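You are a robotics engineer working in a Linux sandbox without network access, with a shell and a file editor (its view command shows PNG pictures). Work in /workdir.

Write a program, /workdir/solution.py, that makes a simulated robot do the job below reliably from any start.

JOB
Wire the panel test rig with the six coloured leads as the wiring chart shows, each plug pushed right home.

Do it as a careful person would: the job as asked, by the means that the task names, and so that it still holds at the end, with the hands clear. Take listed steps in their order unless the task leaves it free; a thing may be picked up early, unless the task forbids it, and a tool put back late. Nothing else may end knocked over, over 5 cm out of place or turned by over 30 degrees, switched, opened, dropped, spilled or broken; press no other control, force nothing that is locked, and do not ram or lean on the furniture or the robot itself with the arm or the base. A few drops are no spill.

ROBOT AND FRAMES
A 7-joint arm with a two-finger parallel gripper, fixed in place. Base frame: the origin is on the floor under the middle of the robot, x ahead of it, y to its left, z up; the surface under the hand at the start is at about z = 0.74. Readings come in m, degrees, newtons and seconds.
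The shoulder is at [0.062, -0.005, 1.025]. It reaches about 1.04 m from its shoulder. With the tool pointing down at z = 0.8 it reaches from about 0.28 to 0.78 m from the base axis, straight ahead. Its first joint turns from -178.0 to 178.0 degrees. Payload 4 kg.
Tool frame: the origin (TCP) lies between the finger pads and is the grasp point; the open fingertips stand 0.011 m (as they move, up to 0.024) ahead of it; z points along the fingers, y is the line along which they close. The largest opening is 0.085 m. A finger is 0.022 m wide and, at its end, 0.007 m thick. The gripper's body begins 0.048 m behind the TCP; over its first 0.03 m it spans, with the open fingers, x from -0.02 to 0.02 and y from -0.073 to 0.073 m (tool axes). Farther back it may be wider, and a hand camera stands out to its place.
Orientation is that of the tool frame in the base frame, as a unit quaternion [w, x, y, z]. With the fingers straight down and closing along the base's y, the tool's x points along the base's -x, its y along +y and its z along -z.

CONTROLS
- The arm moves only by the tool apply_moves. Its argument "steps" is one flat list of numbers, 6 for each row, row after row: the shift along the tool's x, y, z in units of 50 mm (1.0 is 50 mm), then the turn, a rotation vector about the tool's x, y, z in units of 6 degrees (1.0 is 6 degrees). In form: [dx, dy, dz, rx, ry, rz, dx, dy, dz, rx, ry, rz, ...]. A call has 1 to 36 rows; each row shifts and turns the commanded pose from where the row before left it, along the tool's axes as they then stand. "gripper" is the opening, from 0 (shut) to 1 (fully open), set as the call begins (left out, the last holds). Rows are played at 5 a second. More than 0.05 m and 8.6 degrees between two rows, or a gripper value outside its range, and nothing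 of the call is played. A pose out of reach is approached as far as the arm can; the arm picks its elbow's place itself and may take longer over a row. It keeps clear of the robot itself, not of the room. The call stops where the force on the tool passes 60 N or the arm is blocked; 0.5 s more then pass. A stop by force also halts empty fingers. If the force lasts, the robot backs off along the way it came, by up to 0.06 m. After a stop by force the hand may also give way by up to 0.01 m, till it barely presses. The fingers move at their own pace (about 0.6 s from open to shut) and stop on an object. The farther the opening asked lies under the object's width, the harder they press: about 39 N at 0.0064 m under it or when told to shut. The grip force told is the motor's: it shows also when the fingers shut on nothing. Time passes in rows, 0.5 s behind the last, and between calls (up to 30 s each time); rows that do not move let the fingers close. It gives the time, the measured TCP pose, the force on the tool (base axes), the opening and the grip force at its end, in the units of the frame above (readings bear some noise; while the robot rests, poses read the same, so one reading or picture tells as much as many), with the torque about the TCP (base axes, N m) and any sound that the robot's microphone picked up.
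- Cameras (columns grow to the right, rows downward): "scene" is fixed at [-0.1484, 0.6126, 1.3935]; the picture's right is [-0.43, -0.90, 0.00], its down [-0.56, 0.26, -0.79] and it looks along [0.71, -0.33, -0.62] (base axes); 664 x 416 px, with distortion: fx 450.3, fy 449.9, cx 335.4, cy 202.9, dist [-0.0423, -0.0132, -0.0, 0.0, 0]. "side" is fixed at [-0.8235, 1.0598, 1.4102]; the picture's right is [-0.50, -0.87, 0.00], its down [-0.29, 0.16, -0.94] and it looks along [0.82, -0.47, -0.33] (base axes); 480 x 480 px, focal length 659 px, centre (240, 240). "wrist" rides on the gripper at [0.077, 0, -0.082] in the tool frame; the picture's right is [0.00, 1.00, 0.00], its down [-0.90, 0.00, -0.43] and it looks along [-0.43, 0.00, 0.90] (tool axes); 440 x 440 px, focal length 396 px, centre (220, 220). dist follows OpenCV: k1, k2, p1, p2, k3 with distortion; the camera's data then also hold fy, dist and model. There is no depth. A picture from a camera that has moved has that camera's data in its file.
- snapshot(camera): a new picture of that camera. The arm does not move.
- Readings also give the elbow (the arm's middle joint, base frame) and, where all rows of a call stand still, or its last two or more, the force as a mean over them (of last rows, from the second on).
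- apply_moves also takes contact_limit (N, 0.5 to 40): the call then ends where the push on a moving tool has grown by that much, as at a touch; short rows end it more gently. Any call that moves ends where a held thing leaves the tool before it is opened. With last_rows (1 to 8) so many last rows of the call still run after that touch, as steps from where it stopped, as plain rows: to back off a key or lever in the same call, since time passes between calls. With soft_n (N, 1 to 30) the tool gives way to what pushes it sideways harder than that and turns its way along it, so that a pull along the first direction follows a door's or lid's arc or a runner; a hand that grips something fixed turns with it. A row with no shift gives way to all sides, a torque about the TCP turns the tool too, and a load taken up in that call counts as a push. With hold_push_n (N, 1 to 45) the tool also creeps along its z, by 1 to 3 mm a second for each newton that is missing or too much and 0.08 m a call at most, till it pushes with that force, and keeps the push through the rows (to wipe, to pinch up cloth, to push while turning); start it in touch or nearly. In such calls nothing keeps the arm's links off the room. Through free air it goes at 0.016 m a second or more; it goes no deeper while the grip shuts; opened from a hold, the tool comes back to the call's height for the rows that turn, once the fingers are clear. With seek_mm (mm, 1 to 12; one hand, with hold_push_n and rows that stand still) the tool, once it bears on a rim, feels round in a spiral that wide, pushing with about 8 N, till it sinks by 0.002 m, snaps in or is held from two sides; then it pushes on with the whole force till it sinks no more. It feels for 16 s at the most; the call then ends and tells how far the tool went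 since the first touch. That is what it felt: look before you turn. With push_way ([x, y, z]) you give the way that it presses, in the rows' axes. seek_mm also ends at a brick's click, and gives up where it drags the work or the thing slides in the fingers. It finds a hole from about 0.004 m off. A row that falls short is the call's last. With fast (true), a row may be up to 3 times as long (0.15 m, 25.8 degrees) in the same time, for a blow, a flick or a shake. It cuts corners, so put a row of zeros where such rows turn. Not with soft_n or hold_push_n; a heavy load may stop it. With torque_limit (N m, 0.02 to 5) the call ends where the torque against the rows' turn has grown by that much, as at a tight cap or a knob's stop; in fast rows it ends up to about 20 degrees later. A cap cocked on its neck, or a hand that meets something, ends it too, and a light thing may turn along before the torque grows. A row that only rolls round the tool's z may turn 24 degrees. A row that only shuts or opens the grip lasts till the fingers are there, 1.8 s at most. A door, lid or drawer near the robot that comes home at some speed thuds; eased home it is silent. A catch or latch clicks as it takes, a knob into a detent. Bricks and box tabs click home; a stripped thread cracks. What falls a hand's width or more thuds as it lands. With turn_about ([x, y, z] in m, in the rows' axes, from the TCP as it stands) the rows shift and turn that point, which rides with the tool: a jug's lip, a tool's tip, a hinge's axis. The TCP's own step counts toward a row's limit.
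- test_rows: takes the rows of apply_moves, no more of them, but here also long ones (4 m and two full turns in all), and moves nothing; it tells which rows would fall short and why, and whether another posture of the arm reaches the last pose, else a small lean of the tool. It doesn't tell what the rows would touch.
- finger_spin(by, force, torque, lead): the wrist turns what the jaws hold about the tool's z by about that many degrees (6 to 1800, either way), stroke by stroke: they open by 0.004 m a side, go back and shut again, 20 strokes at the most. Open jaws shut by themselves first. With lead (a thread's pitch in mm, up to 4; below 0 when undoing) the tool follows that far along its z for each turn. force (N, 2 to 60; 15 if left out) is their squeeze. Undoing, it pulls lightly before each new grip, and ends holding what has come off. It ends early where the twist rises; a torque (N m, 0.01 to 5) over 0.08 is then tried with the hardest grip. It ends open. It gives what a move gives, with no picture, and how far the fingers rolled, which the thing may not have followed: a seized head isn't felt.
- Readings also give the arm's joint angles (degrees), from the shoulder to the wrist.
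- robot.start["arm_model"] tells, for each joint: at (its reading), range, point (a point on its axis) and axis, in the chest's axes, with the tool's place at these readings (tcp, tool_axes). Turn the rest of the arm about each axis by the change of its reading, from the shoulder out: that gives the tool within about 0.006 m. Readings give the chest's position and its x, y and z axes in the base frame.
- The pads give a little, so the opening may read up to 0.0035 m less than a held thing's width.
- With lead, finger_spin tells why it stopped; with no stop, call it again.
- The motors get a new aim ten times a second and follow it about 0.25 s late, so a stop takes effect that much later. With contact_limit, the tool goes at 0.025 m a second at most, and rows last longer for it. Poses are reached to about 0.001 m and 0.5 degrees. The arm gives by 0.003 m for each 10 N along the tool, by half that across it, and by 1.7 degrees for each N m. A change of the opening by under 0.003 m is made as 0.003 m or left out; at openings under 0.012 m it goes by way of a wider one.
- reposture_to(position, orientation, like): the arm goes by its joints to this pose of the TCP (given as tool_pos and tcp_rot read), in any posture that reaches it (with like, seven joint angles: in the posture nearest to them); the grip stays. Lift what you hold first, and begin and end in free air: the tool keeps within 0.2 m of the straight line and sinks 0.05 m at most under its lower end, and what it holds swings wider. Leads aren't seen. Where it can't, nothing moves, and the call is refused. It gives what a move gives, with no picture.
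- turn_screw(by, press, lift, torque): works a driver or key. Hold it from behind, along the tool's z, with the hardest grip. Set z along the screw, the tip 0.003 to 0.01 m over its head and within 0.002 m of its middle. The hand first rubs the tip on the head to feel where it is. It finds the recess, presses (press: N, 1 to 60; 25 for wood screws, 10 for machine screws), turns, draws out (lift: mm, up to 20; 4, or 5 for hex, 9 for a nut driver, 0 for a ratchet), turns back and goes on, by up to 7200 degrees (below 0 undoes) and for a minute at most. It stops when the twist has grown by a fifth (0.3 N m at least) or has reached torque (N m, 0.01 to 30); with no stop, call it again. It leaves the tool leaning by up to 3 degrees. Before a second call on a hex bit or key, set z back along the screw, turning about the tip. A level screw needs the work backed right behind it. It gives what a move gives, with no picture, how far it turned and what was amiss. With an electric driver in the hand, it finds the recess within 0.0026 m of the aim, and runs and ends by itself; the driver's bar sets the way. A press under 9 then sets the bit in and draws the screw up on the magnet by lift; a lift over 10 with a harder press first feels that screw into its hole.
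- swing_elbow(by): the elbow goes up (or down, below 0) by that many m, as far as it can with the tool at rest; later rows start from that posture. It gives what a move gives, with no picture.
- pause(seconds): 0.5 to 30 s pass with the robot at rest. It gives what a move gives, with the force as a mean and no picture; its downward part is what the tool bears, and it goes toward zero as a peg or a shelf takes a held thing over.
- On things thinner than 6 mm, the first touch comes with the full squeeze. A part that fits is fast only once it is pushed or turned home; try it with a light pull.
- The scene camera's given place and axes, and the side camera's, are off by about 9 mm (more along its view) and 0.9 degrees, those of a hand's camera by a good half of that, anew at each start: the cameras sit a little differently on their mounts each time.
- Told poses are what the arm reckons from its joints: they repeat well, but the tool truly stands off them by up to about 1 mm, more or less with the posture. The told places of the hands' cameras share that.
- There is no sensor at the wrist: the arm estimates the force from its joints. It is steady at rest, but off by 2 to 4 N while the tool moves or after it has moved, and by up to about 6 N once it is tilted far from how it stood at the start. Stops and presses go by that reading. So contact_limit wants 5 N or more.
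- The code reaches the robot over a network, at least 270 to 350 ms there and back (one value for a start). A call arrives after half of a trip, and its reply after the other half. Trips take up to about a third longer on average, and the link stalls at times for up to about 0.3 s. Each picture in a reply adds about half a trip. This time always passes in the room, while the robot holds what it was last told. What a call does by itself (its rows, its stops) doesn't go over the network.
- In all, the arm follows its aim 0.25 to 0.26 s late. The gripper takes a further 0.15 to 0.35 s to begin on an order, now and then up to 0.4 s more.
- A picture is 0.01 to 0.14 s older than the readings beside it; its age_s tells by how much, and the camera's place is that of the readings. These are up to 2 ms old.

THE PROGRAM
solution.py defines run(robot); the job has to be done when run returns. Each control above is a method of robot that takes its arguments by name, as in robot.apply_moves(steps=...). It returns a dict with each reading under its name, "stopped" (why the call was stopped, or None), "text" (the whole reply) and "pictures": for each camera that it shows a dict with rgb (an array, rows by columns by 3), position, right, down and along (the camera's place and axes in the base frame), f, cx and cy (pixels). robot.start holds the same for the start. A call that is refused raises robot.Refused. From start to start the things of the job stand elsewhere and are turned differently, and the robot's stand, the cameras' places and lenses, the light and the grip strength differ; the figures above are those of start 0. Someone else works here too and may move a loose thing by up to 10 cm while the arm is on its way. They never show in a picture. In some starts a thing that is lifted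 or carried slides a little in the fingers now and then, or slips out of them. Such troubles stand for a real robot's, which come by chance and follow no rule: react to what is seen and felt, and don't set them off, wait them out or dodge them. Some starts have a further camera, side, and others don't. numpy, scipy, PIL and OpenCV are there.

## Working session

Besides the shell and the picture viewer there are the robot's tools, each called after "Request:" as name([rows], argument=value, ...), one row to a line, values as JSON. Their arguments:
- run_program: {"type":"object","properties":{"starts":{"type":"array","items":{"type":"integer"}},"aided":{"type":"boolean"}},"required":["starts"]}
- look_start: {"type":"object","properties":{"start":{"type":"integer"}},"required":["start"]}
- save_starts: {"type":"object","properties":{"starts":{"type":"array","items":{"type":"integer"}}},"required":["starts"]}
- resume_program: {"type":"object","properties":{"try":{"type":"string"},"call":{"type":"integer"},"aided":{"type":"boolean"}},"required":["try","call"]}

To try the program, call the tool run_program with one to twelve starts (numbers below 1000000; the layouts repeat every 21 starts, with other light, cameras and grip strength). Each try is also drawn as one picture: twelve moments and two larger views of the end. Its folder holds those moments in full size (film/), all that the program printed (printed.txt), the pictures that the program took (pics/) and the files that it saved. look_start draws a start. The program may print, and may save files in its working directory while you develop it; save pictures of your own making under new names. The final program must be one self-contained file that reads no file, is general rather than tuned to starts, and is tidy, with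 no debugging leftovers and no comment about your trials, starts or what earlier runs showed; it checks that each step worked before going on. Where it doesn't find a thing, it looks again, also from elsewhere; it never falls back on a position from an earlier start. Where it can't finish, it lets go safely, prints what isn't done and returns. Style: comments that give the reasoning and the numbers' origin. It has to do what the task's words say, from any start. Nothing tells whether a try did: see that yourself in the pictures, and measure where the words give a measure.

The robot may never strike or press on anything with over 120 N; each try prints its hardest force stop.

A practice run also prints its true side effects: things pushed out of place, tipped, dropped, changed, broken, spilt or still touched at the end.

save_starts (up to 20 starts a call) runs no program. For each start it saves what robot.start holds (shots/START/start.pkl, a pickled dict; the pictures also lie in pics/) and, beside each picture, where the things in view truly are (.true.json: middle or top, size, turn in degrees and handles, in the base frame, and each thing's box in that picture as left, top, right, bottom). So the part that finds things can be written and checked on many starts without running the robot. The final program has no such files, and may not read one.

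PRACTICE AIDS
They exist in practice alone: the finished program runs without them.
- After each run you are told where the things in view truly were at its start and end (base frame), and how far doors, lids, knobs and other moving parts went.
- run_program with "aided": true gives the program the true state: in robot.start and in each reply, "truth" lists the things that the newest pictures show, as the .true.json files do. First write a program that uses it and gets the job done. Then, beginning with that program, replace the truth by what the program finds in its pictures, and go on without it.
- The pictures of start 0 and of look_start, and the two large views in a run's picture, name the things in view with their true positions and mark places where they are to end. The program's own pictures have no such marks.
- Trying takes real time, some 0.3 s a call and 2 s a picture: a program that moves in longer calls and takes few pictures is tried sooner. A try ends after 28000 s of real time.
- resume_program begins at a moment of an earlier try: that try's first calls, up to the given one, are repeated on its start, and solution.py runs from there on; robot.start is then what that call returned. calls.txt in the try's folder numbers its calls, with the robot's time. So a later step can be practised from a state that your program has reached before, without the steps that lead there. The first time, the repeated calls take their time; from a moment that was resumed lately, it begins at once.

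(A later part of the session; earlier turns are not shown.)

```bash
cd /workdir && cat src/e_leads.py
```

```text
# ---------------------------------------------------------------------------------------- seeing the leads

# A lead, measured in rectified pictures. A plug's frame has its origin on the body's front, which meets the
# socket when the plug is home; x points to the pin's tip, z up.
CORD = 0.40
PIN = 0.017
BODY = 0.028
SLEEVE = 0.0103                     # the tapered piece between body and cord
PLUG_RADIUS = 0.0059                # also the height of a lying plug's axis
PROFILE = [[(0.0, 0.0056), (-0.0004, PLUG_RADIUS), (-BODY + 0.0004, PLUG_RADIUS), (-BODY, 0.0056)],
           [(-BODY, 0.0043), (-BODY - SLEEVE, 0.0028)],
           [(-BODY - SLEEVE, 0.0022), (-BODY - SLEEVE - 0.006, 0.0022)],
           [(0.0, 0.002), (PIN - 0.004, 0.002), (PIN, 0.0006)]]     # body, sleeve, cord, pin as (x, radius)
# Hues as (log red/green, log green/blue), each colour first divided by the bench's. That cancels light and cast.
HUES = {"red": (1.04, -0.1), "blue": (-0.67, -0.81), "yellow": (-0.04, 1.3), "green": (-1.2, 0.66)}
GREY_HUE = np.array([-0.185, -0.16])
# Maps have cells of 1 mm and cover the bench top before the rig, whose edges lie 0.34 m left of the first socket,
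# 0.86 m right of it and 0.33 m before it. Beyond them the grey floor would pass for a white or black lead.
CELL = 0.001
MAP_CORNER, MAP_SIZE = np.array([-0.32, -0.315]), (1160, 335)

Plug = namedtuple("Plug", "colour frame score")


def plug_frame(x, y, heading, z=PLUG_RADIUS):
    return Frame([x, y, z], about_z(heading))


def seat(socket):
    return plug_frame(SOCKET_X[socket], 0.0, AHEAD, SOCKET_Z)


def heading_of(frame):
    return np.arctan2(frame.axes[1, 0], frame.axes[0, 0])


def patch(xs, ys):
    """Points in a plug's own plane, from ranges in millimetres."""
    return np.array([[x, y, 0.0] for x in xs for y in ys]) * 1e-3


def on_map(layer, points):
    cells = (points[..., :2] - MAP_CORNER) / CELL
    return ndimage.map_coordinates(layer, (cells[..., 1], cells[..., 0]), order=1, output=np.float32, mode="nearest")


def rings(piece, grow=0.0):
    angles = np.linspace(0, 2 * np.pi, 24, endpoint=False)
    return np.vstack([np.c_[np.full(24, x + end), (radius + grow) * np.cos(angles), (radius + grow) * np.sin(angles)]
                      for x, radius in piece for end in {-grow, grow}])


def hull(pixels):
    return cv2.convexHull(np.clip(pixels, -3000, 3000).astype(np.float32))[:, 0]


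def paint(image, pixels, value):
    cv2.fillConvexPoly(image, np.round(hull(pixels) * 16).astype(np.int32), value, shift=4)


def paint_plug(image, project, plug, grow, value):
    for piece in PROFILE:
        paint(image, project(plug.out(rings(piece, grow))), value)


def map_cells(points):
    return (points[:, :2] - MAP_CORNER) / CELL


def disc(size):
    return cv2.getStructuringElement(cv2.MORPH_ELLIPSE, (size, size))


def corners(xs, ys, zs):
    return np.array([[x, y, z] for x in xs for y in ys for z in zs])


class Sight:
    """A view of the hand camera, taken apart into how much each pixel looks like each lead."""

    def __init__(self, view, tool, opening, seated):
        self.view = view
        self.open = np.ones(view.rgb.shape[:2], np.float32)                 # 1 where the bench can show
        reach = 0.011 + 0.014 * (1 - (opening / FULL_OPENING) ** 2)         # the fingertips advance as they shut
        for side in (-1, 1):
            for depth, thickness, front, back in ((0.012, 0.008, 0.001, -0.04), (0.012, 0.016, -0.005, -0.04),
                                                  (0.021, 0.04, -0.033, -0.06)):        # pad, finger, links
                block = corners((-depth, depth), side * (opening / 2 + np.array([-0.0005, thickness])),
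                                (reach + back, reach + front))
                paint(self.open, view.project(tool.out(block)), 0)
        for left, right in BOX_X:
            paint(self.open, view.project(corners((left - 0.007, right + 0.007), (-0.002, BOX_DEPTH), (0, BOX_HEIGHT))), 0)
        for socket in seated:
            paint_plug(self.open, view.project, seat(socket), 0.002, 0)

        smooth = cv2.GaussianBlur(view.rgb, (0, 0), 0.7)
        spots = grid(np.arange(-0.2, 0.8, 0.005), np.arange(-0.28, 0, 0.005), 0.0)
        bench = view.sample(smooth, spots)[view.sample(self.open, spots) > 0.99]
        bench = np.median(bench if len(bench) > 50 else smooth[self.open > 0], axis=0)
        logs = np.log((smooth + 4) / (bench + 4))
        light, hue = logs.mean(2), logs[..., :2] - logs[..., 1:]
        self.shares = {}
        for colour, pure in HUES.items():
            along = hue @ pure / np.dot(pure, pure)
            aside = np.abs(hue @ [pure[1], -pure[0]]) / np.dot(pure, pure)
            self.shares[colour] = ramp(along, 0.15, 0.65) * ramp(aside - 0.3 * along, 0.2, 0.05)
        # Shadows on the bench are dark too, but they stay brown. The edge of blue on brown looks grey.
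        grey = ramp(np.linalg.norm(hue - GREY_HUE, axis=2), 0.40, 0.28)
        grey *= ramp(cv2.dilate(self.shares["blue"], np.ones((5, 5))), 0.8, 0.4)
        unbrown = cv2.GaussianBlur(hue, (0, 0), 1.0) @ GREY_HUE / (GREY_HUE @ GREY_HUE)
        self.shares["white"] = grey * ramp(unbrown, 0.3, 0.6) * ramp(light, -0.4, -0.05)
        grey *= ramp(unbrown, 0.1, 0.35)
        # A pale streak with black on both sides is the shine on a black plug.
        self.shares["black"] = np.minimum(grey, cv2.morphologyEx(grey * ramp(light, -0.25, -0.55), cv2.MORPH_CLOSE, disc(9)))
        self.shares["white"] *= 1 - self.shares["black"]
        self.found = {}

    def flat(self, image, height, outside=0):
        """An image of this view as a map of the level plane at `height`."""
        view = self.view
        plane = np.array([[CELL, 0, 0], [0, CELL, 0], [*MAP_CORNER, height] - view.pose.origin]).T
        lens = np.array([[view.focal[0], 0, view.centre[0]], [0, view.focal[1], view.centre[1]], [0, 0, 1]])
        return cv2.warpPerspective(image, lens @ view.pose.axes.T @ plane, MAP_SIZE,
                                   flags=cv2.INTER_LINEAR | cv2.WARP_INVERSE_MAP, borderValue=outside)

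    def plugs(self, colour):
        """The plugs of a colour that seem to lie on the bench."""
        if colour not in self.found:
            own = self.shares[colour] * self.open
            hidden = np.maximum(np.max(list(self.shares.values()), axis=0), 1 - self.open) - own
            self.found[colour] = find_plugs(colour, self.flat(own, PLUG_RADIUS), self.flat(hidden, PLUG_RADIUS, 1))
        return self.found[colour]


# Where a plug shows its colour and where it doesn't, with weights. Only at its back does the colour go on.
# The pin is left out: its metal may look white or black.
PLUG_PATTERN = [(patch(range(-27, 0, 2), (-4, -2, 0, 2, 4)), 0.7),
                (np.vstack([patch(range(-35, -28, 2), (-2.5, 0, 2.5)), patch(range(-50, -36, 2), [0])]), 0.3),
                (np.vstack([patch(range(-27, 0, 3), (-8.5, 8.5)), patch((-40, -38, -36), (-5.5, 5.5))]), -0.6),
                (np.vstack([patch(range(5, 20, 3), (-4.5, 4.5)), patch((22, 25, 28), (-2, 0, 2))]), -0.5)]


def plug_scores(own, hidden, poses):
    """For poses (x, y, heading): near 1 for a plug, about 0.4 for a cord. Hidden cells count half."""
    scores = 0
    for spots, weight in PLUG_PATTERN:
        turned = poses[:, :1] + 1j * poses[:, 1:2] + (spots[:, 0] + 1j * spots[:, 1]) * np.exp(1j * poses[:, 2:])
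        points = np.stack([turned.real, turned.imag], -1)
        scores = scores + weight * (on_map(own, points) + (0.5 if weight > 0 else 0.1) * on_map(hidden, points)).mean(1)
    return scores


def find_plugs(colour, own, hidden):
    # A disc 9 mm across fits into a plug's body but not into a cord.
    thick = cv2.filter2D(own, -1, disc(9) / disc(9).sum())
    steps = np.stack(np.meshgrid(*[np.arange(-2, 3)] * 3), -1).reshape(-1, 3) * [0.001, 0.001, 0.045]
    found = []
    for _ in range(8):
        _, peak, _, cell = cv2.minMaxLoc(thick)
        if peak < 0.8:
            break
        x, y = MAP_CORNER + CELL * np.array(cell)
        poses = np.array([[x + back * np.cos(heading) - side * np.sin(heading),
                           y + back * np.sin(heading) + side * np.cos(heading), heading]
                          for heading in np.radians(np.arange(0, 360, 10))
                          for back in np.arange(0.001, 0.032, 0.003) for side in (-0.0015, 0.0015)])
        for size in (1.0, 0.5):
            poses = poses[plug_scores(own, hidden, poses).argmax()] + size * steps
        scores = plug_scores(own, hidden, poses)
        plug = Plug(colour, plug_frame(*poses[scores.argmax()]), float(scores.max()))
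        if plug.score > 0.73 and not any(same_plug(other, plug) for other in found):
            found.append(plug)
            paint_plug(thick, map_cells, plug.frame, 0.002, 0)
        cv2.circle(thick, cell, 8, 0, -1)
    return found


def same_plug(one, other):
    """Whether the middle of the other's body lies in the one, give or take a centimetre along it."""
    x, y, _ = one.frame.into(other.frame.out([-BODY / 2, 0, 0]))
    return one.colour == other.colour and -BODY - 0.02 < x < 0.015 and abs(y) < 0.009


class Bench:
    """The loose plugs, and a plan of the cords, from several sights."""

    def __init__(self, sights, plugs):
        self.sights, self.plugs = sights, plugs
        # The stiff cords arch through the air as high as the sockets. A cord is at a point in space if one sight
        # shows it there and none shows bare bench; the plan is all such points, seen from straight above.
        self.cords = dict.fromkeys(INK, 0)
        layers, bare = [], []
        for sight in sights:
            shown = {colour: (255 * share * sight.open).astype(np.uint8) for colour, share in sight.shares.items()}
            bare.append(cv2.erode((255 * sight.open).astype(np.uint8) - np.max(list(shown.values()), axis=0), disc(3)))
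            for plug in plugs:
                for colour in {plug.colour, "white", "black"}:              # a pin's metal passes for both of these
                    paint_plug(shown[colour], sight.view.project, plug.frame, 0.0025, 0)
            layers.append(shown)
        for height in np.arange(0.002, 0.052, 0.004):
            filled = 255 - np.max([sight.flat(image, height) for sight, image in zip(sights, bare)], axis=0)
            for colour in INK:
                there = np.max([sight.flat(shown[colour], height) for sight, shown in zip(sights, layers)], axis=0)
                self.cords[colour] = np.maximum(self.cords[colour], np.minimum(there, filled))
        self.unseen = np.max([sight.flat(sight.open, 0.0) for sight in sights], axis=0) < 0.5
        # Fringes of colour along edges are thinner than any cord.
        self.cords = {colour: cv2.morphologyEx((plan > 110).astype(np.uint8), cv2.MORPH_OPEN, np.ones((3, 3)))
                      for colour, plan in self.cords.items()}

    def taken(self, but, cord_too=False):
        """A map of all that lies about, but for one plug, and for its cord if so asked."""
        taken = np.max([plan for colour, plan in self.cords.items() if not (cord_too and colour == but.colour)], axis=0)
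        for plug in self.plugs:
            if not same_plug(plug, but):
                paint_plug(taken, map_cells, plug.frame, 0.0005, 1)
        return taken

    def points(self, colour):
        return MAP_CORNER + 3 * CELL * np.argwhere(self.cords[colour][::3, ::3])[:, ::-1]

    def follow_cord(self, plug):
        """Points 4 mm apart along the cord from the back of a plug, carried straight on where it is hidden."""
        ridge = cv2.GaussianBlur(self.cords[plug.colour].astype(np.float32), (0, 0), 1.5)
        path = [plug.frame.out([-BODY - SLEEVE - 0.004 * k, 0, 0]) for k in range(2)]
        heading, turns, lost = heading_of(plug.frame) + np.pi, np.radians(np.arange(-30, 31, 3)), 0
        while len(path) < CORD / 0.004 and lost < 6:
            ways = np.array([unit(heading + turn) for turn in turns])
            fits = on_map(ridge, path[-1] + ways[:, None] * np.arange(0.002, 0.013, 0.002)[:, None]).mean(1) - 0.5 * turns ** 2
            lost = lost + 1 if fits.max() < 0.25 else 0
            heading += 0 if lost else turns[fits.argmax()]
            path.append(path[-1] + 0.004 * unit(heading))
        return np.array(path[:len(path) - lost])


# How far off its guess a plug may be (along, across, up, pitch, yaw), and in what steps that is searched.
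# Between the pads it can slide and pitch, on the bench shift and turn, in a socket only stand out.
FREEDOM = {"held": ((0.006, 0.001, 0.002, 0.15, 0.03), ((-12, 12), (-1, 1), (-2, 2), (-12, 12), (0, 0))),
           "lying": ((0.004, 0.002, 0.0002, 0.01, 0.1), ((-6, 6), (-2, 2), (0, 0), (0, 0), (-2, 2))),
           "seated": ((0.012, 0.001, 0.0001, 0.005, 0.02), ((-16, 2), (-2, 2), (0, 0), (0, 0), (0, 0)))}
SEARCH_STEPS = (0.001, 0.0007, 0.002, 0.035, 0.03)


def rim_points(view, plug):
    """Points of a plug (in its frame) that lie on its outline in the picture, and the outline's outward normals."""
    points, normals = [], []
    shapes = [hull(view.project(plug.out(rings(piece)))) for piece in PROFILE[:3]]
    for piece, shape in zip(PROFILE[:2], shapes):
        ring = rings(piece)
        pixels = view.project(plug.out(ring))
        order = cv2.convexHull(pixels.astype(np.float32), returnPoints=False)[:, 0]
        order = np.r_[order, order[0]]
        lengths = np.r_[0, np.cumsum(np.linalg.norm(np.diff(pixels[order], axis=0), axis=1))]
        rim = np.stack([np.interp(np.arange(0, lengths[-1], 1.5), lengths, ring[order, k]) for k in range(3)], 1)
        pixels = view.project(plug.out(rim))
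        normal = (np.roll(pixels, -1, 0) - np.roll(pixels, 1, 0))[:, ::-1] * [1, -1]
        normal *= np.sign(np.sum(normal * (pixels - pixels.mean(0)))) / np.linalg.norm(normal, axis=1, keepdims=True)
        bare = [all(cv2.pointPolygonTest(other, tuple(map(float, pixel)), True) < -1
                    for other in shapes if other is not shape) for pixel in pixels]
        points.append(rim[bare])
        normals.append(normal[bare])
    return np.vstack(points), np.vstack(normals)


def nudged(plug, change):
    """A plug's frame after a shift (3 values), a pitch and a yaw about the middle of its body."""
    middle = np.array([-BODY / 2, 0, 0])
    turn = Rotation.from_rotvec([0, change[3], change[4]]).as_matrix()
    return plug.child(Frame(middle + change[:3] - turn @ middle, turn))


def fit_outline(sight, colour, plug, state):
    """The pose near `plug` whose outline lies on the edges in the picture, and how clear those are (0 to 1).

    One picture is enough: the plug's length in it tells its pitch, and its width how far it is from the camera.
    """
    view = sight.view
    image = np.sqrt(cv2.GaussianBlur(view.rgb, (0, 0), 0.8) / view.rgb.mean())
    own = cv2.dilate(sight.shares[colour], np.ones((3, 3)))
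    usual, counts = map(np.array, FREEDOM[state])
    changes = np.stack(np.meshgrid(*[np.arange(low, high + 1) for low, high in counts]), -1).reshape(-1, 5) * SEARCH_STEPS

    def clarity(changes, reach):
        pixels = view.project([nudged(plug, change).out(points) for change in changes])
        inner, outer, deep = (np.float32(pixels + distance * normals) for distance in (-reach, reach, -reach - 1))
        contrast = cv2.remap(image, inner, None, cv2.INTER_LINEAR) - cv2.remap(image, outer, None, cv2.INTER_LINEAR)
        return np.tanh(np.linalg.norm(contrast, axis=2) / 0.35) * cv2.remap(own, deep, None, cv2.INTER_LINEAR) @ weights

    best = np.zeros(5)
    for rough in (True, False):
        points, normals = rim_points(view, nudged(plug, best))
        weights = 0.25 + np.abs(normals[:, 1])                              # the long sides tell little of the length
        if state == "held":
            weights[(np.abs(points[:, 1]) > 0.005) & (points[:, 0] > 0.001 - BODY)] = 0       # and sink into the pads
        if state == "seated":
            weights[points[:, 0] > -0.008] = 0                              # a black front is lost in the dark disc
        weights /= weights.sum()
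        if rough:
            best = changes[np.argmax(clarity(changes, 2.0) - 0.01 * ((changes / usual) ** 2).sum(1))]
        best = usual * minimize(lambda x: 0.01 * x @ x - clarity([x * usual], 1.0)[0], best / usual, method="Nelder-Mead",
                                options={"initial_simplex": best / usual + 0.2 * np.eye(6, 5), "xatol": 0.01}).x
    return nudged(plug, best), clarity([best], 1.5)[0]
```

```bash
cd /workdir && cat src/g_plan.py src/c_arm.py
```

```text
# ---------------------------------------------------------------------------------------- planning

WAY_IN = unit(AHEAD)
PINCH = 0.020                       # along the tool from the TCP to where a plug's axis crosses the pads
# The pads are 22 mm wide. This far behind the body's front they stay 8 mm off the face when the plug is home.
GRIP_BACK = 0.020
NARROW = 0.019                      # the opening round a plug: 3.5 mm to spare on each side
# What has to be bare for the fingers to come down round a plug and to lift it: their own place, and the pin's,
# because a cord that lies across the pin is carried off with it.
GRIP_ZONE = np.vstack([patch(range(-33, -6), range(-15, 16)), patch(range(-6, 15), range(-8, 9))])
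PINCH_ZONE = patch(range(-13, 14), range(-15, 16))                          # the same round a spot on a cord
BARE = 6                            # square millimetres of a zone that may be taken: specks, or a cord's very edge


def grasp_pose(point, heading, lean):
    """The tool pose with the pads round `point` and the fingers' lowest corner just on the bench."""
    axes = tool_axes(heading, lean)
    origin = point - PINCH * axes[:, 2]
    origin[2] = 0.025 * np.cos(lean) + 0.011 * np.sin(lean) - 0.0003
    return Frame(origin, axes)


def grip_pose(plug, lean):
    return grasp_pose(plug.frame.out([-GRIP_BACK, 0, 0]), heading_of(plug.frame), lean)


def pinch_pose(spot, lean):
    """A cord can be pinched from either direction: the hand takes the one that is nearer to straight ahead."""
    heading = heading_of(spot)
    return grasp_pose(spot.origin, heading + np.pi * (abs(wrap(heading - AHEAD)) > np.radians(110)), lean)


def holding(held, plug):
    """The tool pose that brings a plug, held as `held` in the tool's frame, to the frame `plug`."""
    return plug.child(held.local(Frame(np.zeros(3), np.eye(3))))


def moved(pose, offset):
    return Frame(pose.origin + offset, pose.axes)


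def hand_fits(pose, seated):
    """Whether the hand can come straight down to a pose: clear of the instruments and the seated plugs, and turned
    no farther than the wrist's last joint allows."""
    outlines = [(0.011, 0.022, 0.025), (0.011, 0.030, 0.0), (0.02, 0.045, -0.026), (0.02, 0.066, -0.06)]
    hand = [corners((-x, 0, x), np.linspace(-y, y, 15), [z]) for x, y, z in outlines]
    hand += [corners((0.055, 0.1), np.linspace(-0.022, 0.022, 6), [-0.058]),             # the camera
             corners([-0.06], np.linspace(-0.045, 0.045, 5), [-0.072])]                  # the housing opposite it
    x, y, z = pose.out(np.vstack(hand)).T
    floor = np.where(y > 0.035, 0.115, BOX_HEIGHT) * (y > -0.004) * (x > BOX_X[0, 0] - 0.005) * (x < BOX_X[-1, 1] + 0.005)
    for socket in seated:
        over = (np.abs(x - SOCKET_X[socket]) < PLUG_RADIUS + 0.002) & (y > -BODY - SLEEVE - 0.004)
        floor = np.maximum(floor, over * (SOCKET_Z + PLUG_RADIUS))
    return np.all(z > floor - 0.002) and abs(wrap(tool_heading(pose) - AHEAD)) < np.radians(115)


def tool_heading(pose):
    return np.arctan2(-pose.axes[0, 1], pose.axes[1, 1])


def clutter(taken, frame, zone):
    return on_map(taken, frame.out(zone)).sum()


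def bare_place(bench, plug, length, turns, anchors, slack):
    """Where to bring a spot on a lead so that its plug, `length` ahead of the spot, lies as free as can be.

    The plug may be turned from straight ahead by any of `turns` (degrees).
    """
    taken = np.maximum(bench.taken(plug, cord_too=True), bench.unseen)
    room = cv2.distanceTransform(1 - taken, cv2.DIST_L2, 3) * CELL
    line = np.vstack([patch(range(-40, 20, 5), [0]), [[-length, 0, 0]]])
    was = plug.frame.origin[0]
    ends = anchors + [other.frame.origin for other in bench.plugs if other.colour == plug.colour and not same_plug(other, plug)]

    def merit(frame):
        """In metres of room. The stiff cord rears up if its ends are under 7 cm apart, or cross."""
        x, y, _ = frame.origin
        spot = frame.out(line[-1])
        return (min(on_map(room, frame.out(line)).min(), 0.035)
                - 0.04 * abs(x - was) - 0.06 * abs(y + 0.11) - 0.005 * abs(wrap(heading_of(frame) - AHEAD))
                - max(0, MAP_CORNER[1] + 0.03 - spot[1]) - max(0, abs(x - SOCKET_X.mean()) - 0.38)
                - sum(0.2 * max(0, 0.07 - np.sign(was - end[0]) * (x - end[0])) for end in ends)
                - sum(max(0, np.linalg.norm(spot - anchor) - slack) for anchor in anchors))

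    best = max((plug_frame(was + aside, y, AHEAD + turn) for aside in np.arange(-0.2, 0.21, 0.01)
                for y in np.arange(-0.23, -0.07, 0.015) for turn in np.radians(turns)), key=merit)
    return moved(best, -length * best.axes[:, 0])


def span(plug):
    """Points along a plug, from behind the fingers' place to the pin's tip."""
    return plug.frame.out(patch(range(-33, 16, 6), [0]))[:, :2]


def cord_course(plugs, sockets):
    """Roughly where a lead with these loose plugs and these seated ones will lie: a smooth bow of the cord's length."""
    ends = [plug.frame for plug in plugs] + [seat(socket) for socket in sockets]
    if len(ends) < 2:
        return np.vstack([end.out(patch(range(-150, 0, 8), [0]))[:, :2] for end in ends])
    t = np.linspace(0, 1, 50)[:, None]
    for bulge in np.arange(0.0, 0.4, 0.01):
        a, b, c, d = (end.out([-BODY - SLEEVE - back, 0, 0])[:2] for end, back in
                      ((ends[0], 0), (ends[0], bulge), (ends[1], bulge), (ends[1], 0)))
        bow = (1 - t) ** 3 * a + 3 * (1 - t) ** 2 * t * b + 3 * (1 - t) * t ** 2 * c + t ** 3 * d
        if np.linalg.norm(np.diff(bow, axis=0), axis=1).sum() > CORD - 0.015:
            break
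    return np.vstack([bow, *map(span, plugs)])


def next_move(bench, wiring, seated, failures):
    """The plug to take next and its socket.

    A lead that is plugged in comes to lie over plugs that are still loose. All orders of the remaining moves, with
    either plug in either socket, are searched for the one that leaves the fewest plugs to be dug out.
    `failures` tells for each plug how often it has been tried in vain.
    """
    colours = [colour for colour in wiring if any(plug.colour == colour for plug in bench.plugs)]
    # A lead's state: its loose plugs, as places in bench.plugs, and its open sockets.
    start = tuple((frozenset(k for k, plug in enumerate(bench.plugs) if plug.colour == colour),
                   frozenset(wiring[colour]) - seated) for colour in colours)
    finished = np.vstack([np.full((1, 2), 9.0)] + [bench.points(colour) for colour in wiring if colour not in colours])

    @lru_cache(None)
    def course(lead, state):
        plugs = [bench.plugs[k] for k in state[0]]
        if state == start[lead]:
            return np.vstack([bench.points(colours[lead]), *map(span, plugs)])
        return cord_course(plugs, set(wiring[colours[lead]]) - state[1])

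    def hindrance(k, socket, points, doubt, on_top):
        plug = bench.plugs[k]
        covered = ramp(cdist(span(plug), points).min(), 0.018 + doubt, 0.014)
        # A cord that lies on this plug's cord is hooked and dragged along if the plug is carried across it.
        leg = plug.frame.out(patch(range(-170, -30, 8), [0]))[:, :2]
        way = np.linspace(plug.frame.origin[:2], [SOCKET_X[socket], -0.07], 30)
        return float(covered + 0.4 * (on_top and max(cdist(leg, points).min(), cdist(way, points).min()) < 0.008))

    @lru_cache(None)
    def from_other(k, socket, lead, state):
        # The guessed course of a cord is good to about 3 cm.
        return hindrance(k, socket, course(lead, state), 0.04 * (state != start[lead]), len(state[1]) < 2)

    @lru_cache(None)
    def from_itself(k, socket, lead, state):
        x = bench.plugs[k].frame.origin[0]
        cost = hindrance(k, socket, finished, 0.0, True) + 0.3 * abs(x - SOCKET_X[socket])
        for twin in state[0] - {k}:
            place = bench.plugs[twin].frame.origin
            # A plug carried past its twin lays a loop on it and spins it round; one carried far off drags it along.
            cost += float(ramp(np.sign(x - place[0]) * (SOCKET_X[socket] - place[0]), 0.04, -0.01))
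            cost += 0.3 * ((x < place[0]) != (socket == min(state[1])))
            cost += 0.5 * float(ramp(np.linalg.norm(place - seat(socket).origin), 0.22, 0.36))
        return cost

    def options(states):
        for lead, (plugs, sockets) in enumerate(states):
            for k in plugs:
                for socket in sockets:
                    cost = from_itself(k, socket, lead, states[lead]) + sum(
                        from_other(k, socket, other, state) for other, state in enumerate(states) if other != lead)
                    after = (*states[:lead], (plugs - {k}, sockets - {socket}), *states[lead + 1:])
                    yield cost + 0.97 * least_cost(after), k, socket            # easy moves first: things change

    @lru_cache(None)
    def least_cost(states):
        return min(options(states), default=[0.0])[0]

    print("options", [(round(float(c), 2), bench.plugs[k].colour, round(bench.plugs[k].frame.origin[0] * 1e3), s) for c, k, s in sorted(options(start))[:5]])  # DBG
    _, k, socket = min((cost + 0.3 * failures[k], k, socket) for cost, k, socket in options(start))
    return bench.plugs[k], socket


# ---------------------------------------------------------------------------------------- the arm

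FULL_OPENING = 0.085
SHOULDER = np.array([0.06, 0.0, 1.025])


class Arm:
    """The robot's controls, with poses given in `self.frame` (the rig's frame, once that is known)."""

    def __init__(self, robot):
        self.robot = robot
        self.frame = Frame(np.zeros(3), np.eye(3))
        self.mount = np.zeros(6)            # the hand camera's mounting error
        self.sounds = []
        self.note(robot.start)
        self.aim_axes = self.told.axes      # rows are reckoned in the commanded axes, not in the measured ones
        self.camera = self.told.local(View(robot.start["pictures"]["wrist"]).told)

    def note(self, reply):
        self.reply = reply
        self.told = Frame(reply["tool_pos"], matrix(reply["tcp_rot"]))
        self.sounds += [line for line in reply["text"].splitlines() if line.startswith("heard")]

    @property
    def tool(self):
        return self.frame.local(self.told)

    @property
    def aim(self):
        """The tool where it is, with the axes that it was told to have."""
        return self.frame.local(Frame(self.told.origin, self.aim_axes))

    @property
    def force(self):
        return np.array(self.reply["ft_force"]) @ self.frame.axes

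    @property
    def width(self):
        return self.reply["width"]

    def play(self, rows, aim_axes, opening=None, **options):
        """One call of apply_moves. True if all its rows were played and reached."""
        if opening is not None:
            options["gripper"] = float(opening / FULL_OPENING)
        self.note(self.robot.apply_moves(steps=[float(x) for row in rows for x in row], **options))
        done = not self.reply["stopped"] and "out of reach" not in self.reply["text"]
        # After a stop the robot commands the pose that it has come to.
        astray = Rotation.from_matrix(aim_axes.T @ self.told.axes).magnitude() > np.radians(6)
        self.aim_axes = aim_axes if done and not astray else self.told.axes
        return done

    def go(self, *poses, step=0.04, rest=0, **options):
        """Move from the measured position through tool poses, at most `step` and 7 degrees a row."""
        position, axes, rows, aims = self.told.origin, self.aim_axes, [], []
        for pose in map(self.frame.child, poses):
            turn = Rotation.from_matrix(axes.T @ pose.axes).as_rotvec()
            count = int(max(np.linalg.norm(pose.origin - position) / step, np.degrees(np.linalg.norm(turn)) / 7)) + 1
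            for _ in range(count):
                rows.append([*(pose.origin - position) @ axes / count / 0.05, *np.degrees(turn) / count / 6])
                axes = axes @ Rotation.from_rotvec(turn / count).as_matrix()
                aims.append(axes)
            position = pose.origin
        rows, aims = rows + [[0] * 6] * rest, aims + [axes] * rest
        return all(self.play(rows[k:k + 36], aims[k:k + 36][-1], **options) for k in range(0, len(rows), 36))

    def shift(self, offset, rows=1, rest=0, **options):
        """Shift the commanded pose. Unlike go() this is right under load, when the arm has given way."""
        row = [*self.frame.axes @ offset @ self.aim_axes / rows / 0.05, 0, 0, 0]
        return self.play([row] * rows + [[0] * 6] * rest, self.aim_axes, **options)

    def press(self, way, newtons, rows, **options):
        push_way = [float(x) for x in self.frame.axes @ way @ self.aim_axes]
        self.play([[0] * 6] * rows, self.aim_axes, hold_push_n=newtons, push_way=push_way, **options)
        if "soft_n" in options:
            self.aim_axes = self.told.axes                                  # a soft tool turns by itself

    def heard(self, sound):
        """Whether the microphone has picked up this sound since that was last asked."""
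        lines, self.sounds = self.sounds, [line for line in self.sounds if sound not in line]
        return lines != self.sounds

    def grip(self, opening):
        """Set the opening and wait: the fingers begin up to 0.75 s late."""
        return self.play([[0] * 6] * 4, self.aim_axes, opening=opening)

    def look(self):
        return View(self.robot.snapshot(camera="wrist")["pictures"]["wrist"]).place(self.mount, self.frame)

    def viewing(self, target, distance, heading, lean):
        """The tool pose that has `target` in the middle of the hand camera's picture."""
        axes = tool_axes(heading, lean)
        return Frame(target - axes @ (self.camera.origin + distance * self.camera.axes[:, 2]), axes)

    def turn_wrist_over(self, bearing):
        """Take the posture with joint 6 bent the other way, facing `bearing`.

        As the arm starts, joint 7 is at its end just when the hand camera looks away from the robot. With the
        wrist turned over, joint 7 is in the middle of its range there. The change is made close to the base,
        where the tool's 0.2 m of swing stays clear of the chart.
        """
        outward = (self.told.origin - SHOULDER) * [1, 1, 0]
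        near = SHOULDER + outward * min(1, 0.33 / np.linalg.norm(outward)) + 0.1 * UP
        self.go(self.frame.local(Frame(near, self.aim_axes)))
        for radius, height in ((0.33, 0.1), (0.40, 0.1), (0.36, 0.2)):
            axes = tool_axes(bearing, 0.0)
            # The elbow leans to one side, which keeps joint 5 off its own end.
            like = [float(np.degrees(bearing)) - 28, 10, -40, 90, -165, -85, -10]
            try:
                self.note(self.robot.reposture_to(
                    position=[float(x) for x in SHOULDER + radius * unit(bearing) + height * UP],
                    orientation=[float(x) for x in np.roll(Rotation.from_matrix(axes).as_quat(), 1)], like=like))
            except self.robot.Refused:
                continue
            self.aim_axes = self.told.axes if self.reply["stopped"] else axes
            if self.reply["joint angles"][5] < 0:
                return
        raise GiveUp("the arm could not take a posture that suits the rig")
```

```bash
cd /workdir && cat src/a_geom.py src/b_rig.py src/d_chart.py src/f_setup.py
```

```text
"""Wire the panel test rig with the six coloured leads, as its wiring chart shows.

Plan: find the rig in a fixed camera; measure its sockets with the hand camera, which calibrates that
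camera too; read the chart by matching its words with the labels on the instruments; then, plug by plug,
survey the bench, take the plug that is easiest to take, look at how it sits in the fingers, and push it
into its socket till it snaps home. At the end every plug is looked at once more.

Lengths are in metres, angles in radians unless a name says otherwise.
"""
from collections import namedtuple
from functools import lru_cache

import cv2
import numpy as np
from scipy import ndimage
from scipy.optimize import least_squares, linear_sum_assignment, minimize
from scipy.spatial.distance import cdist
from scipy.spatial.transform import Rotation

UP = np.array([0.0, 0.0, 1.0])
BENCH_Z = 0.74                      # from the task; only a first guess, the sockets give the true height

# The rig, measured in rectified pictures. Rig frame: origin on the bench under the first socket,
# x along the row of sockets (to the right for the robot), y into the front faces, z up.
AHEAD = np.pi / 2                   # the heading into the sockets
SOCKET_X = np.array([0, 44, 137, 177, 217, 257, 297, 337, 410, 454, 530, 574]) * 1e-3
SOCKET_Z = 0.041
SOCKET_RADIUS = 0.009               # of the dark disc round the hole
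BOX_OF_SOCKET = [0, 0, 1, 1, 1, 1, 1, 1, 2, 2, 3, 3]
BOX_X = np.array([[-52, 96], [106, 366], [376, 486], [496, 606]]) * 1e-3
BOX_HEIGHT = 0.085
BOX_DEPTH = 0.11


class GiveUp(Exception):
    """The job cannot be carried on; the message says why."""


def unit(heading):
    return np.array([np.cos(heading), np.sin(heading), 0.0])


def about_z(angle):
    return Rotation.from_rotvec(angle * UP).as_matrix()


def wrap(angle):
    return (angle + np.pi) % (2 * np.pi) - np.pi


def matrix(quaternion):
    return Rotation.from_quat(np.roll(quaternion, -1)).as_matrix()


def tool_axes(heading, lean):
    """Fingers down with their tips leaning toward `heading`; the hand camera sits behind and looks that way."""
    return about_z(heading) @ Rotation.from_rotvec([0, -lean, 0]).as_matrix() @ np.diag([-1.0, 1.0, -1.0])


class Frame:
    """A frame given in its parent: its origin, and its axes as columns."""

    def __init__(self, origin, axes):
        self.origin, self.axes = np.array(origin, float), np.array(axes, float)

    def out(self, points):
        return np.asarray(points, float) @ self.axes.T + self.origin

    def into(self, points):
        return (np.asarray(points, float) - self.origin) @ self.axes

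    def child(self, frame):
        """A frame that is given in this one, in this one's parent."""
        return Frame(self.out(frame.origin), self.axes @ frame.axes)

    def local(self, frame):
        """A frame that is given in this one's parent, in this one."""
        return Frame(self.into(frame.origin), self.axes.T @ frame.axes)


class View:
    """A picture and its camera. `pose` has x to the picture's right, y down it and z along the view."""

    def __init__(self, picture):
        self.rgb = np.asarray(picture["rgb"], np.float32)
        self.told = Frame(picture["position"], np.array([picture[k] for k in ("right", "down", "along")]).T)
        self.pose = self.told
        self.focal = np.array([picture["f"], picture.get("fy", picture["f"])])
        self.centre = np.array([picture["cx"], picture["cy"]]) - 0.5       # to pixel indices
        self.k1, self.k2 = picture.get("dist", (0.0, 0.0))[:2]

    def place(self, mount, frame):
        """Correct the told pose by the camera's mounting error (rotation vector, shift) and give it in `frame`."""
        self.pose = frame.local(self.told.child(Frame(mount[3:], Rotation.from_rotvec(mount[:3]).as_matrix())))
        return self

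    def project(self, points):
        """Pixels of points; those behind the camera or far off its axis land outside the picture."""
        local = self.pose.into(points)
        flat = local[..., :2] / np.maximum(local[..., 2:], 1e-4)
        r2 = np.minimum((flat ** 2).sum(-1, keepdims=True), 1.5)
        return flat * (1 + self.k1 * r2 + self.k2 * r2 ** 2) * self.focal + self.centre

    def hit(self, pixels, axis, level):
        """Where the rays through pixels (of a camera without distortion) meet the plane coordinate[axis] = level."""
        flat = (np.asarray(pixels, float) - self.centre) / self.focal
        rays = np.concatenate([flat, np.ones_like(flat[..., :1])], -1) @ self.pose.axes.T
        return self.pose.origin + rays * ((level - self.pose.origin[axis]) / rays[..., axis:axis + 1])

    def sample(self, image, points, outside=0.0):
        """The values of an image of this view at a grid of points."""
        pixels = np.clip(self.project(points), -1e4, 1e4).astype(np.float32)
        return cv2.remap(image, pixels, None, cv2.INTER_LINEAR, borderValue=(outside,) * 4)


def grid(xs, ys, zs):
    """Points on a plane: one argument is a number; of the other two the first runs along the columns."""
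    return np.stack(np.meshgrid(xs, ys, zs, indexing="ij"), -1).squeeze().transpose(1, 0, 2)


def ramp(value, zero, one):
    return np.clip((value - zero) / (one - zero), 0, 1).astype(np.float32)


# ---------------------------------------------------------------------------------------- finding the rig

def rough_rig(views):
    """The rig's frame to a few centimetres, from the colours of the instruments' tops; None if it isn't seen."""
    cell = 0.01
    xs = ys = np.arange(-1.2, 1.2, cell)
    shares = np.zeros((4, len(ys), len(xs)), np.float32)
    for view in views:
        r, g, b = np.log(cv2.GaussianBlur(view.rgb, (0, 0), 1) + 8).transpose(2, 0, 1)
        cast = np.clip(np.median(r - b), -0.1, 0.2)
        warmth = r - b - cast
        layers = (ramp(g - b, 0.4, 0.7) * ramp(r - g, -0.1, 0.0),                  # the meter's yellow
                  ramp(-warmth, 0.25, 0.45),                                       # the load bank's blue
                  ramp(g - np.median(g), 0.1, 0.4) * ramp(np.abs(warmth), 0.35, 0.2),   # the supply's cream
                  ramp(r - g, 0.06, 0.12) * ramp(warmth, 0.7, 0.5))                # the bench's brown
        for share, layer, height in zip(shares, layers, (BOX_HEIGHT, BOX_HEIGHT, BOX_HEIGHT, 0.0)):
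            np.maximum(share, view.sample(layer, grid(xs, ys, BENCH_Z + height)), out=share)
    shares = [cv2.GaussianBlur(share, (0, 0), 4) for share in shares]
    tops = [(k, BOX_X[box].mean(), BOX_DEPTH / 2, 1.0) for k, box in enumerate((3, 2, 0))]
    bench = [(3, x, -0.14, 0.15) for x in np.linspace(0, SOCKET_X[-1], 5)]
    best, rig = 0.0, None
    for turn in np.radians(np.arange(0, 360, 2)):
        axes = about_z(turn)
        parts = [weight * np.roll(shares[k], -np.round(axes[:2, :2] @ [x, y] / cell).astype(int), (1, 0))
                 for k, x, y, weight in tops + bench]
        # Yellow and blue must both be there, and the faces must look toward the robot.
        score = sum(parts) * (np.minimum(parts[0], parts[1]) > 0.2)
        score *= xs[None] * axes[0, 1] + ys[:, None] * axes[1, 1] > 0.3
        row, column = np.unravel_index(score.argmax(), score.shape)
        if score[row, column] > best:
            best, rig = score[row, column], Frame([xs[column], ys[row], BENCH_Z], axes)
    return rig if best > 1.2 else None


def dark_discs(view):
    """Pixels of the middles of dark ellipses on a pale ground: the sockets, and now and then something else."""
    grey = cv2.GaussianBlur(view.rgb.mean(2), (0, 0), 0.8)
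    ground = cv2.morphologyEx(grey, cv2.MORPH_CLOSE, np.ones((41, 41), np.uint8))
    middles = []
    for outline in cv2.findContours((grey < 0.68 * ground).astype(np.uint8), cv2.RETR_LIST, cv2.CHAIN_APPROX_NONE)[0]:
        area = cv2.contourArea(outline)
        if 70 < area < 2000:
            middle, sizes, _ = cv2.fitEllipse(outline)
            if (abs(np.pi * sizes[0] * sizes[1] / 4 / area - 1) < 0.08 and min(sizes) > 0.35 * max(sizes)
                    and cv2.arcLength(outline, True) < 0.6 * np.pi * sum(sizes)):
                middles.append(middle)
    return np.reshape(middles, (-1, 2))


def match_sockets(views):
    """The rig's frame within the views' frame, from the uneven spacing of its sockets; None if too few show."""
    found = np.vstack([view.hit(dark_discs(view), 2, SOCKET_Z) for view in views])
    best, rig = 0.0, None
    for left in found:
        for right in found:
            length, turn = np.linalg.norm(right - left), np.arctan2(*(right - left)[1::-1])
            if length < 0.15 or abs(turn) > np.radians(30):
                continue
            for x in SOCKET_X:
                frame = Frame(left - x * unit(turn) - SOCKET_Z * UP, about_z(turn))
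                sockets = frame.out(socket_places())
                misses = np.linalg.norm(sockets[:, None] - found[None], axis=2).min(1)
                score = ramp(misses, 0.014, 0.004).sum()
                if score > best:
                    best, rig = score, frame
    # A row shifted by one socket would still match up to seven of the twelve.
    return rig if best > 7.5 else None


def socket_places():
    return np.array([[x, 0.0, SOCKET_Z] for x in SOCKET_X])


def in_clear_view(view, points):
    """Which points show in the hand camera, away from the picture's rim and the fully open fingers."""
    column, row = np.moveaxis(view.project(points), -1, 0)
    return (np.abs(column - 220) < np.where(row < 280, 214, 115)) & (np.abs(row - 220) < 214)


def disc_middle(view, socket):
    """The middle of the socket's disc on the plane of the face, searched 12 mm round `socket`; None if not seen."""
    cell = 0.00025
    span = np.arange(-100, 101) * cell
    patch = view.sample(view.rgb.mean(2), grid(socket[0] + span, socket[1], socket[2] + span))
    radius = np.hypot(*np.meshgrid(span[50:-50], span[50:-50]))
    template = ramp(radius, SOCKET_RADIUS - 0.0005, SOCKET_RADIUS + 0.0005)
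    ring = ((radius > 0.005) & (radius < 0.0125)).astype(np.float32)
    fit = np.nan_to_num(cv2.matchTemplate(patch, template, cv2.TM_CCOEFF_NORMED, mask=ring), posinf=0, neginf=0)
    row, column = np.unravel_index(fit[1:-1, 1:-1].argmax(), (fit.shape[0] - 2, fit.shape[1] - 2))
    if fit[row + 1, column + 1] < 0.85:
        return None
    x = column + 1 + vertex(*fit[row + 1, column:column + 3]) - 50
    z = row + 1 + vertex(*fit[row:row + 3, column + 1]) - 50
    middle = socket + np.array([x, 0, z]) * cell
    corners = middle + SOCKET_RADIUS * np.array([[-1, 0, -1], [-1, 0, 1], [1, 0, -1], [1, 0, 1]])
    return middle if in_clear_view(view, corners).all() else None


def vertex(before, peak, after):
    """Where between three samples a parabola through them peaks."""
    return float(np.clip(0.5 * (after - before) / max(2 * peak - before - after, 1e-9), -1, 1))


def adjust(views, rig, mount):
    """Fit the rig's frame and the hand camera's mounting error to the sockets in all the views together.

    Returns both, how often each socket was seen, and the misfit in pixels.
    """
    sightings = []
    for view in views:
        view.place(mount, rig)
        middles = [(k, disc_middle(view, socket)) for k, socket in enumerate(socket_places())
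                   if in_clear_view(view, socket)]
        middles = [(k, middle) for k, middle in middles if middle is not None]
        if middles:
            sightings.append((view, [k for k, _ in middles], view.project([middle for _, middle in middles])))
    seen = np.bincount([k for _, which, _ in sightings for k in which], minlength=len(SOCKET_X))
    if not sightings:
        return rig, mount, seen, np.inf

    def moved(x):
        return rig.child(Frame(x[6:9], about_z(x[9])))

    def misfits(x):
        pixels = [view.place(x[:6], moved(x)).project(socket_places()[which]) - where
                  for view, which, where in sightings]
        # The task gives the mounting error as about 0.5 degrees and 5 mm; a sighting is good to half a pixel.
        return np.concatenate([np.vstack(pixels).ravel(), 0.5 * x[:3] / 0.01, 0.5 * x[3:6] / 0.005])

    fit = least_squares(misfits, np.concatenate([mount, np.zeros(4)]), x_scale=0.001, loss="soft_l1")
    for view in views:
        view.place(fit.x[:6], moved(fit.x))
    return moved(fit.x), fit.x[:6], seen, np.sqrt(np.mean(fit.fun[:-6] ** 2))


# ---------------------------------------------------------------------------------------- reading the chart

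# The chart's board in the rig's frame (x to the right, z up the board), and its print, from rectified pictures.
CHART = Frame([0.287, 0.202, 0.2075], Rotation.from_euler("x", -12, degrees=True).as_matrix())
CHART_ROWS = 0.118 - 0.037 * np.arange(6)       # the rule above each row
CHART_COLUMNS = (-0.133, 0.133)
NAME_X = [(-0.047, 0.020), (0.17, 0.305), (0.383, 0.481), (0.503, 0.545)]      # the instruments' printed names
INK = {"red": (0.8, 0.2, 0.2), "black": (0.2, 0.2, 0.2), "blue": (0.25, 0.4, 0.8),      # as shares of the paper's
       "yellow": (1.0, 0.85, 0.2), "white": (1.0, 1.0, 1.0), "green": (0.2, 0.65, 0.3)}


def word(view, frame, left, right, bottom, top):
    """The word in a window on the plane y = 0 of `frame`: its ink cut tight and set to one size, and its shape."""
    cell = 0.00025
    grey = view.sample(view.rgb.mean(2), frame.out(grid(np.arange(left, right, cell), 0, np.arange(top, bottom, -cell))))
    if grey.mean() > np.median(grey):
        grey = -grey                                                        # pale print on a dark ground
    ink = np.percentile(grey, 90, axis=1, keepdims=True) - grey             # line by line, so that rules drop out
    ink = ramp(ink / max(np.percentile(ink, 97), 1e-3), 0.15, 1.0)
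    across, down = ink.mean(0), ink.mean(1)
    columns, rows = np.flatnonzero(across > 0.2 * across.max()), np.flatnonzero(down > 0.4 * down.max())
    if len(columns) < 8 or len(rows) < 8:
        return np.zeros(96 * 24), 0.0
    ink = ink[rows[0]:rows[-1] + 1, columns[0]:columns[-1] + 1]
    print_ = cv2.GaussianBlur(cv2.resize(ink, (96, 24), interpolation=cv2.INTER_AREA), (0, 0), 1.2).ravel()
    print_ -= print_.mean()
    return print_ / np.linalg.norm(print_), np.log(ink.shape[1] / ink.shape[0])


def label(views, left, right, bottom, top):
    """A word on the instruments' faces, from the nearest view that shows all of it."""
    corners = np.array([[x, 0, z] for x in (left, right) for z in (bottom, top)])
    view = min(views, key=lambda v: np.linalg.norm(v.pose.origin - corners.mean(0))
               + np.sum(~in_clear_view(v, corners)))
    return word(view, Frame(np.zeros(3), np.eye(3)), left, right, bottom, top)


def likeness(one, other):
    return float(one[0] @ other[0]) - 0.5 * abs(one[1] - other[1])


def aligned_chart(view, column):
    """The chart's frame, slid along the board till the gaps between the lines of print are blank."""
    heights = np.arange(0.14, -0.13, -0.0005)
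    lines = view.sample(view.rgb.mean(2), CHART.out(grid(column + np.arange(-0.03, 0.03, 0.0005), 0, heights)))
    inked = lines.std(1)

    def fit(slide):
        def at(depth):
            return np.interp(depth - CHART_ROWS - slide, -heights, inked).sum()
        return at(0.008) + at(0.021) + at(0.032) - 1.5 * (at(0.0005) + at(0.016))

    return CHART.child(Frame(max(np.arange(-0.008, 0.008, 0.00025), key=fit) * UP, np.eye(3)))


def read_chart(rig_views, column_views):
    """{colour: its two sockets, left one first}, and by how much this reading beats the next best.

    Each cell of the chart names an instrument and a socket in the type that is printed on the instruments,
    so the words are compared as pictures; each socket is named exactly once.
    """
    names = [label(rig_views, left, right, 0.0645, 0.0815) for left, right in NAME_X]
    labels = [label(rig_views, x - 0.0205, x + 0.0205, 0.013, 0.029) for x in SOCKET_X]
    scores, inks = [], 0
    for view, column in zip(column_views, CHART_COLUMNS):
        chart = aligned_chart(view, column)
        for rule in CHART_ROWS:
            name = word(view, chart, column - 0.066, column + 0.066, rule - 0.016, rule - 0.001)
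            socket = word(view, chart, column - 0.066, column + 0.066, rule - 0.037, rule - 0.016)
            scores.append([likeness(socket, labels[k]) + likeness(name, names[box])
                           for k, box in enumerate(BOX_OF_SOCKET)])
        # The colour of the drawn plug next to this column, against the bare paper above it.
        drawn, paper = (view.sample(view.rgb, chart.out(grid(np.sign(column) * np.linspace(0.046, 0.054, 9), 0,
                                                             CHART_ROWS - depth))).mean(1) for depth in (0.026, 0.009))
        inks = inks + drawn / paper / 2
    scores = np.array(scores)
    cells, sockets = linear_sum_assignment(-scores)
    chosen = scores[:, sockets]
    swaps = np.diag(chosen)[:, None] + np.diag(chosen)[None] - chosen - chosen.T
    margin = swaps[~np.eye(len(cells), dtype=bool)].min() if np.diag(chosen).min() > 0.5 else 0.0
    _, colours = linear_sum_assignment(np.linalg.norm(inks[:, None] - np.array(list(INK.values()))[None], axis=2))
    return {list(INK)[c]: sorted(map(int, sockets[row::len(CHART_ROWS)])) for row, c in enumerate(colours)}, margin


# ---------------------------------------------------------------------------------------- measuring the rig

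def find_rig(arm):
    """Set arm.frame to the rig's, good to a centimetre, and return the hand camera's views that showed it."""
    pictures = arm.robot.start["pictures"]
    rig = rough_rig([View(pictures["scene"])]) or rough_rig([View(picture) for picture in pictures.values()])
    middle = arm.told.origin if rig is None else rig.out([SOCKET_X.mean(), 0, 0])
    arm.turn_wrist_over(np.arctan2(*(middle - SHOULDER)[1::-1]))
    for attempt in range(3):
        if rig is not None:
            arm.frame, views = rig, []
            for x in (0.13, 0.43) if attempt == 0 else (0.0, 0.2, 0.4, 0.55):
                arm.go(arm.viewing([x, -0.03, SOCKET_Z], 0.38, AHEAD, np.radians(18)))
                views.append(arm.look())
            closer = match_sockets(views)
            if closer is not None:
                arm.frame = rig.child(closer)
                return views
        # Look again, with the hand camera swept over all that the arm can reach.
        arm.frame, views = Frame(np.zeros(3), np.eye(3)), []
        for bearing in np.radians([-60, -30, 0, 30, 60]):
            arm.go(Frame(SHOULDER + 0.33 * unit(bearing) + 0.1 * UP, tool_axes(bearing, np.radians(15 + 8 * attempt))))
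            views.append(arm.look())
        rig = rough_rig(views)
    raise GiveUp("the rig was not found")


def measure_rig(arm, views):
    """Look at the sockets from near and far, left and right: that tells the camera's error from the rig's place."""
    looks = [(0.53, -25, 25, 0.22), (0.43, 0, 15, 0.21), (0.32, 30, 20, 0.23), (0.27, 0, 25, 0.24),
             (0.20, -30, 20, 0.23), (0.16, 0, 10, 0.20), (0.03, 15, 25, 0.21)]       # x, turn, lean, distance
    for offset in (0.0, 0.03):
        for x, turn, lean, distance in looks:
            arm.go(arm.viewing([x - offset, 0, SOCKET_Z], distance + offset, AHEAD + np.radians(turn), np.radians(lean)))
            views.append(arm.look())
        for _ in range(3):
            arm.frame, arm.mount, seen, misfit = adjust(views, arm.frame, arm.mount)
        if seen.min() >= 1 and seen.sum() >= 30 and misfit < 1.5:
            return views
    raise GiveUp("the sockets could not be measured")


def look_up_wiring(arm, rig_views):
    """{colour: its two sockets} from the chart; an unclear reading is tried again from elsewhere."""
    best, wiring = 0.0, None
    for inward, distance, lean in ((0.065, 0.42, 45), (0.03, 0.38, 48), (0.09, 0.40, 42)):
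        views = []
        for column in CHART_COLUMNS:
            target = CHART.out([column - np.sign(column) * inward, 0, 0.05])
            arm.go(arm.viewing(target, distance, AHEAD, np.radians(lean)))
            views.append(arm.look())
        reading, margin = read_chart(rig_views, views)
        if margin > best:
            best, wiring = margin, reading
        if best > 0.15:
            break
    if best < 0.03:
        raise GiveUp("the chart could not be read")
    return wiring
```

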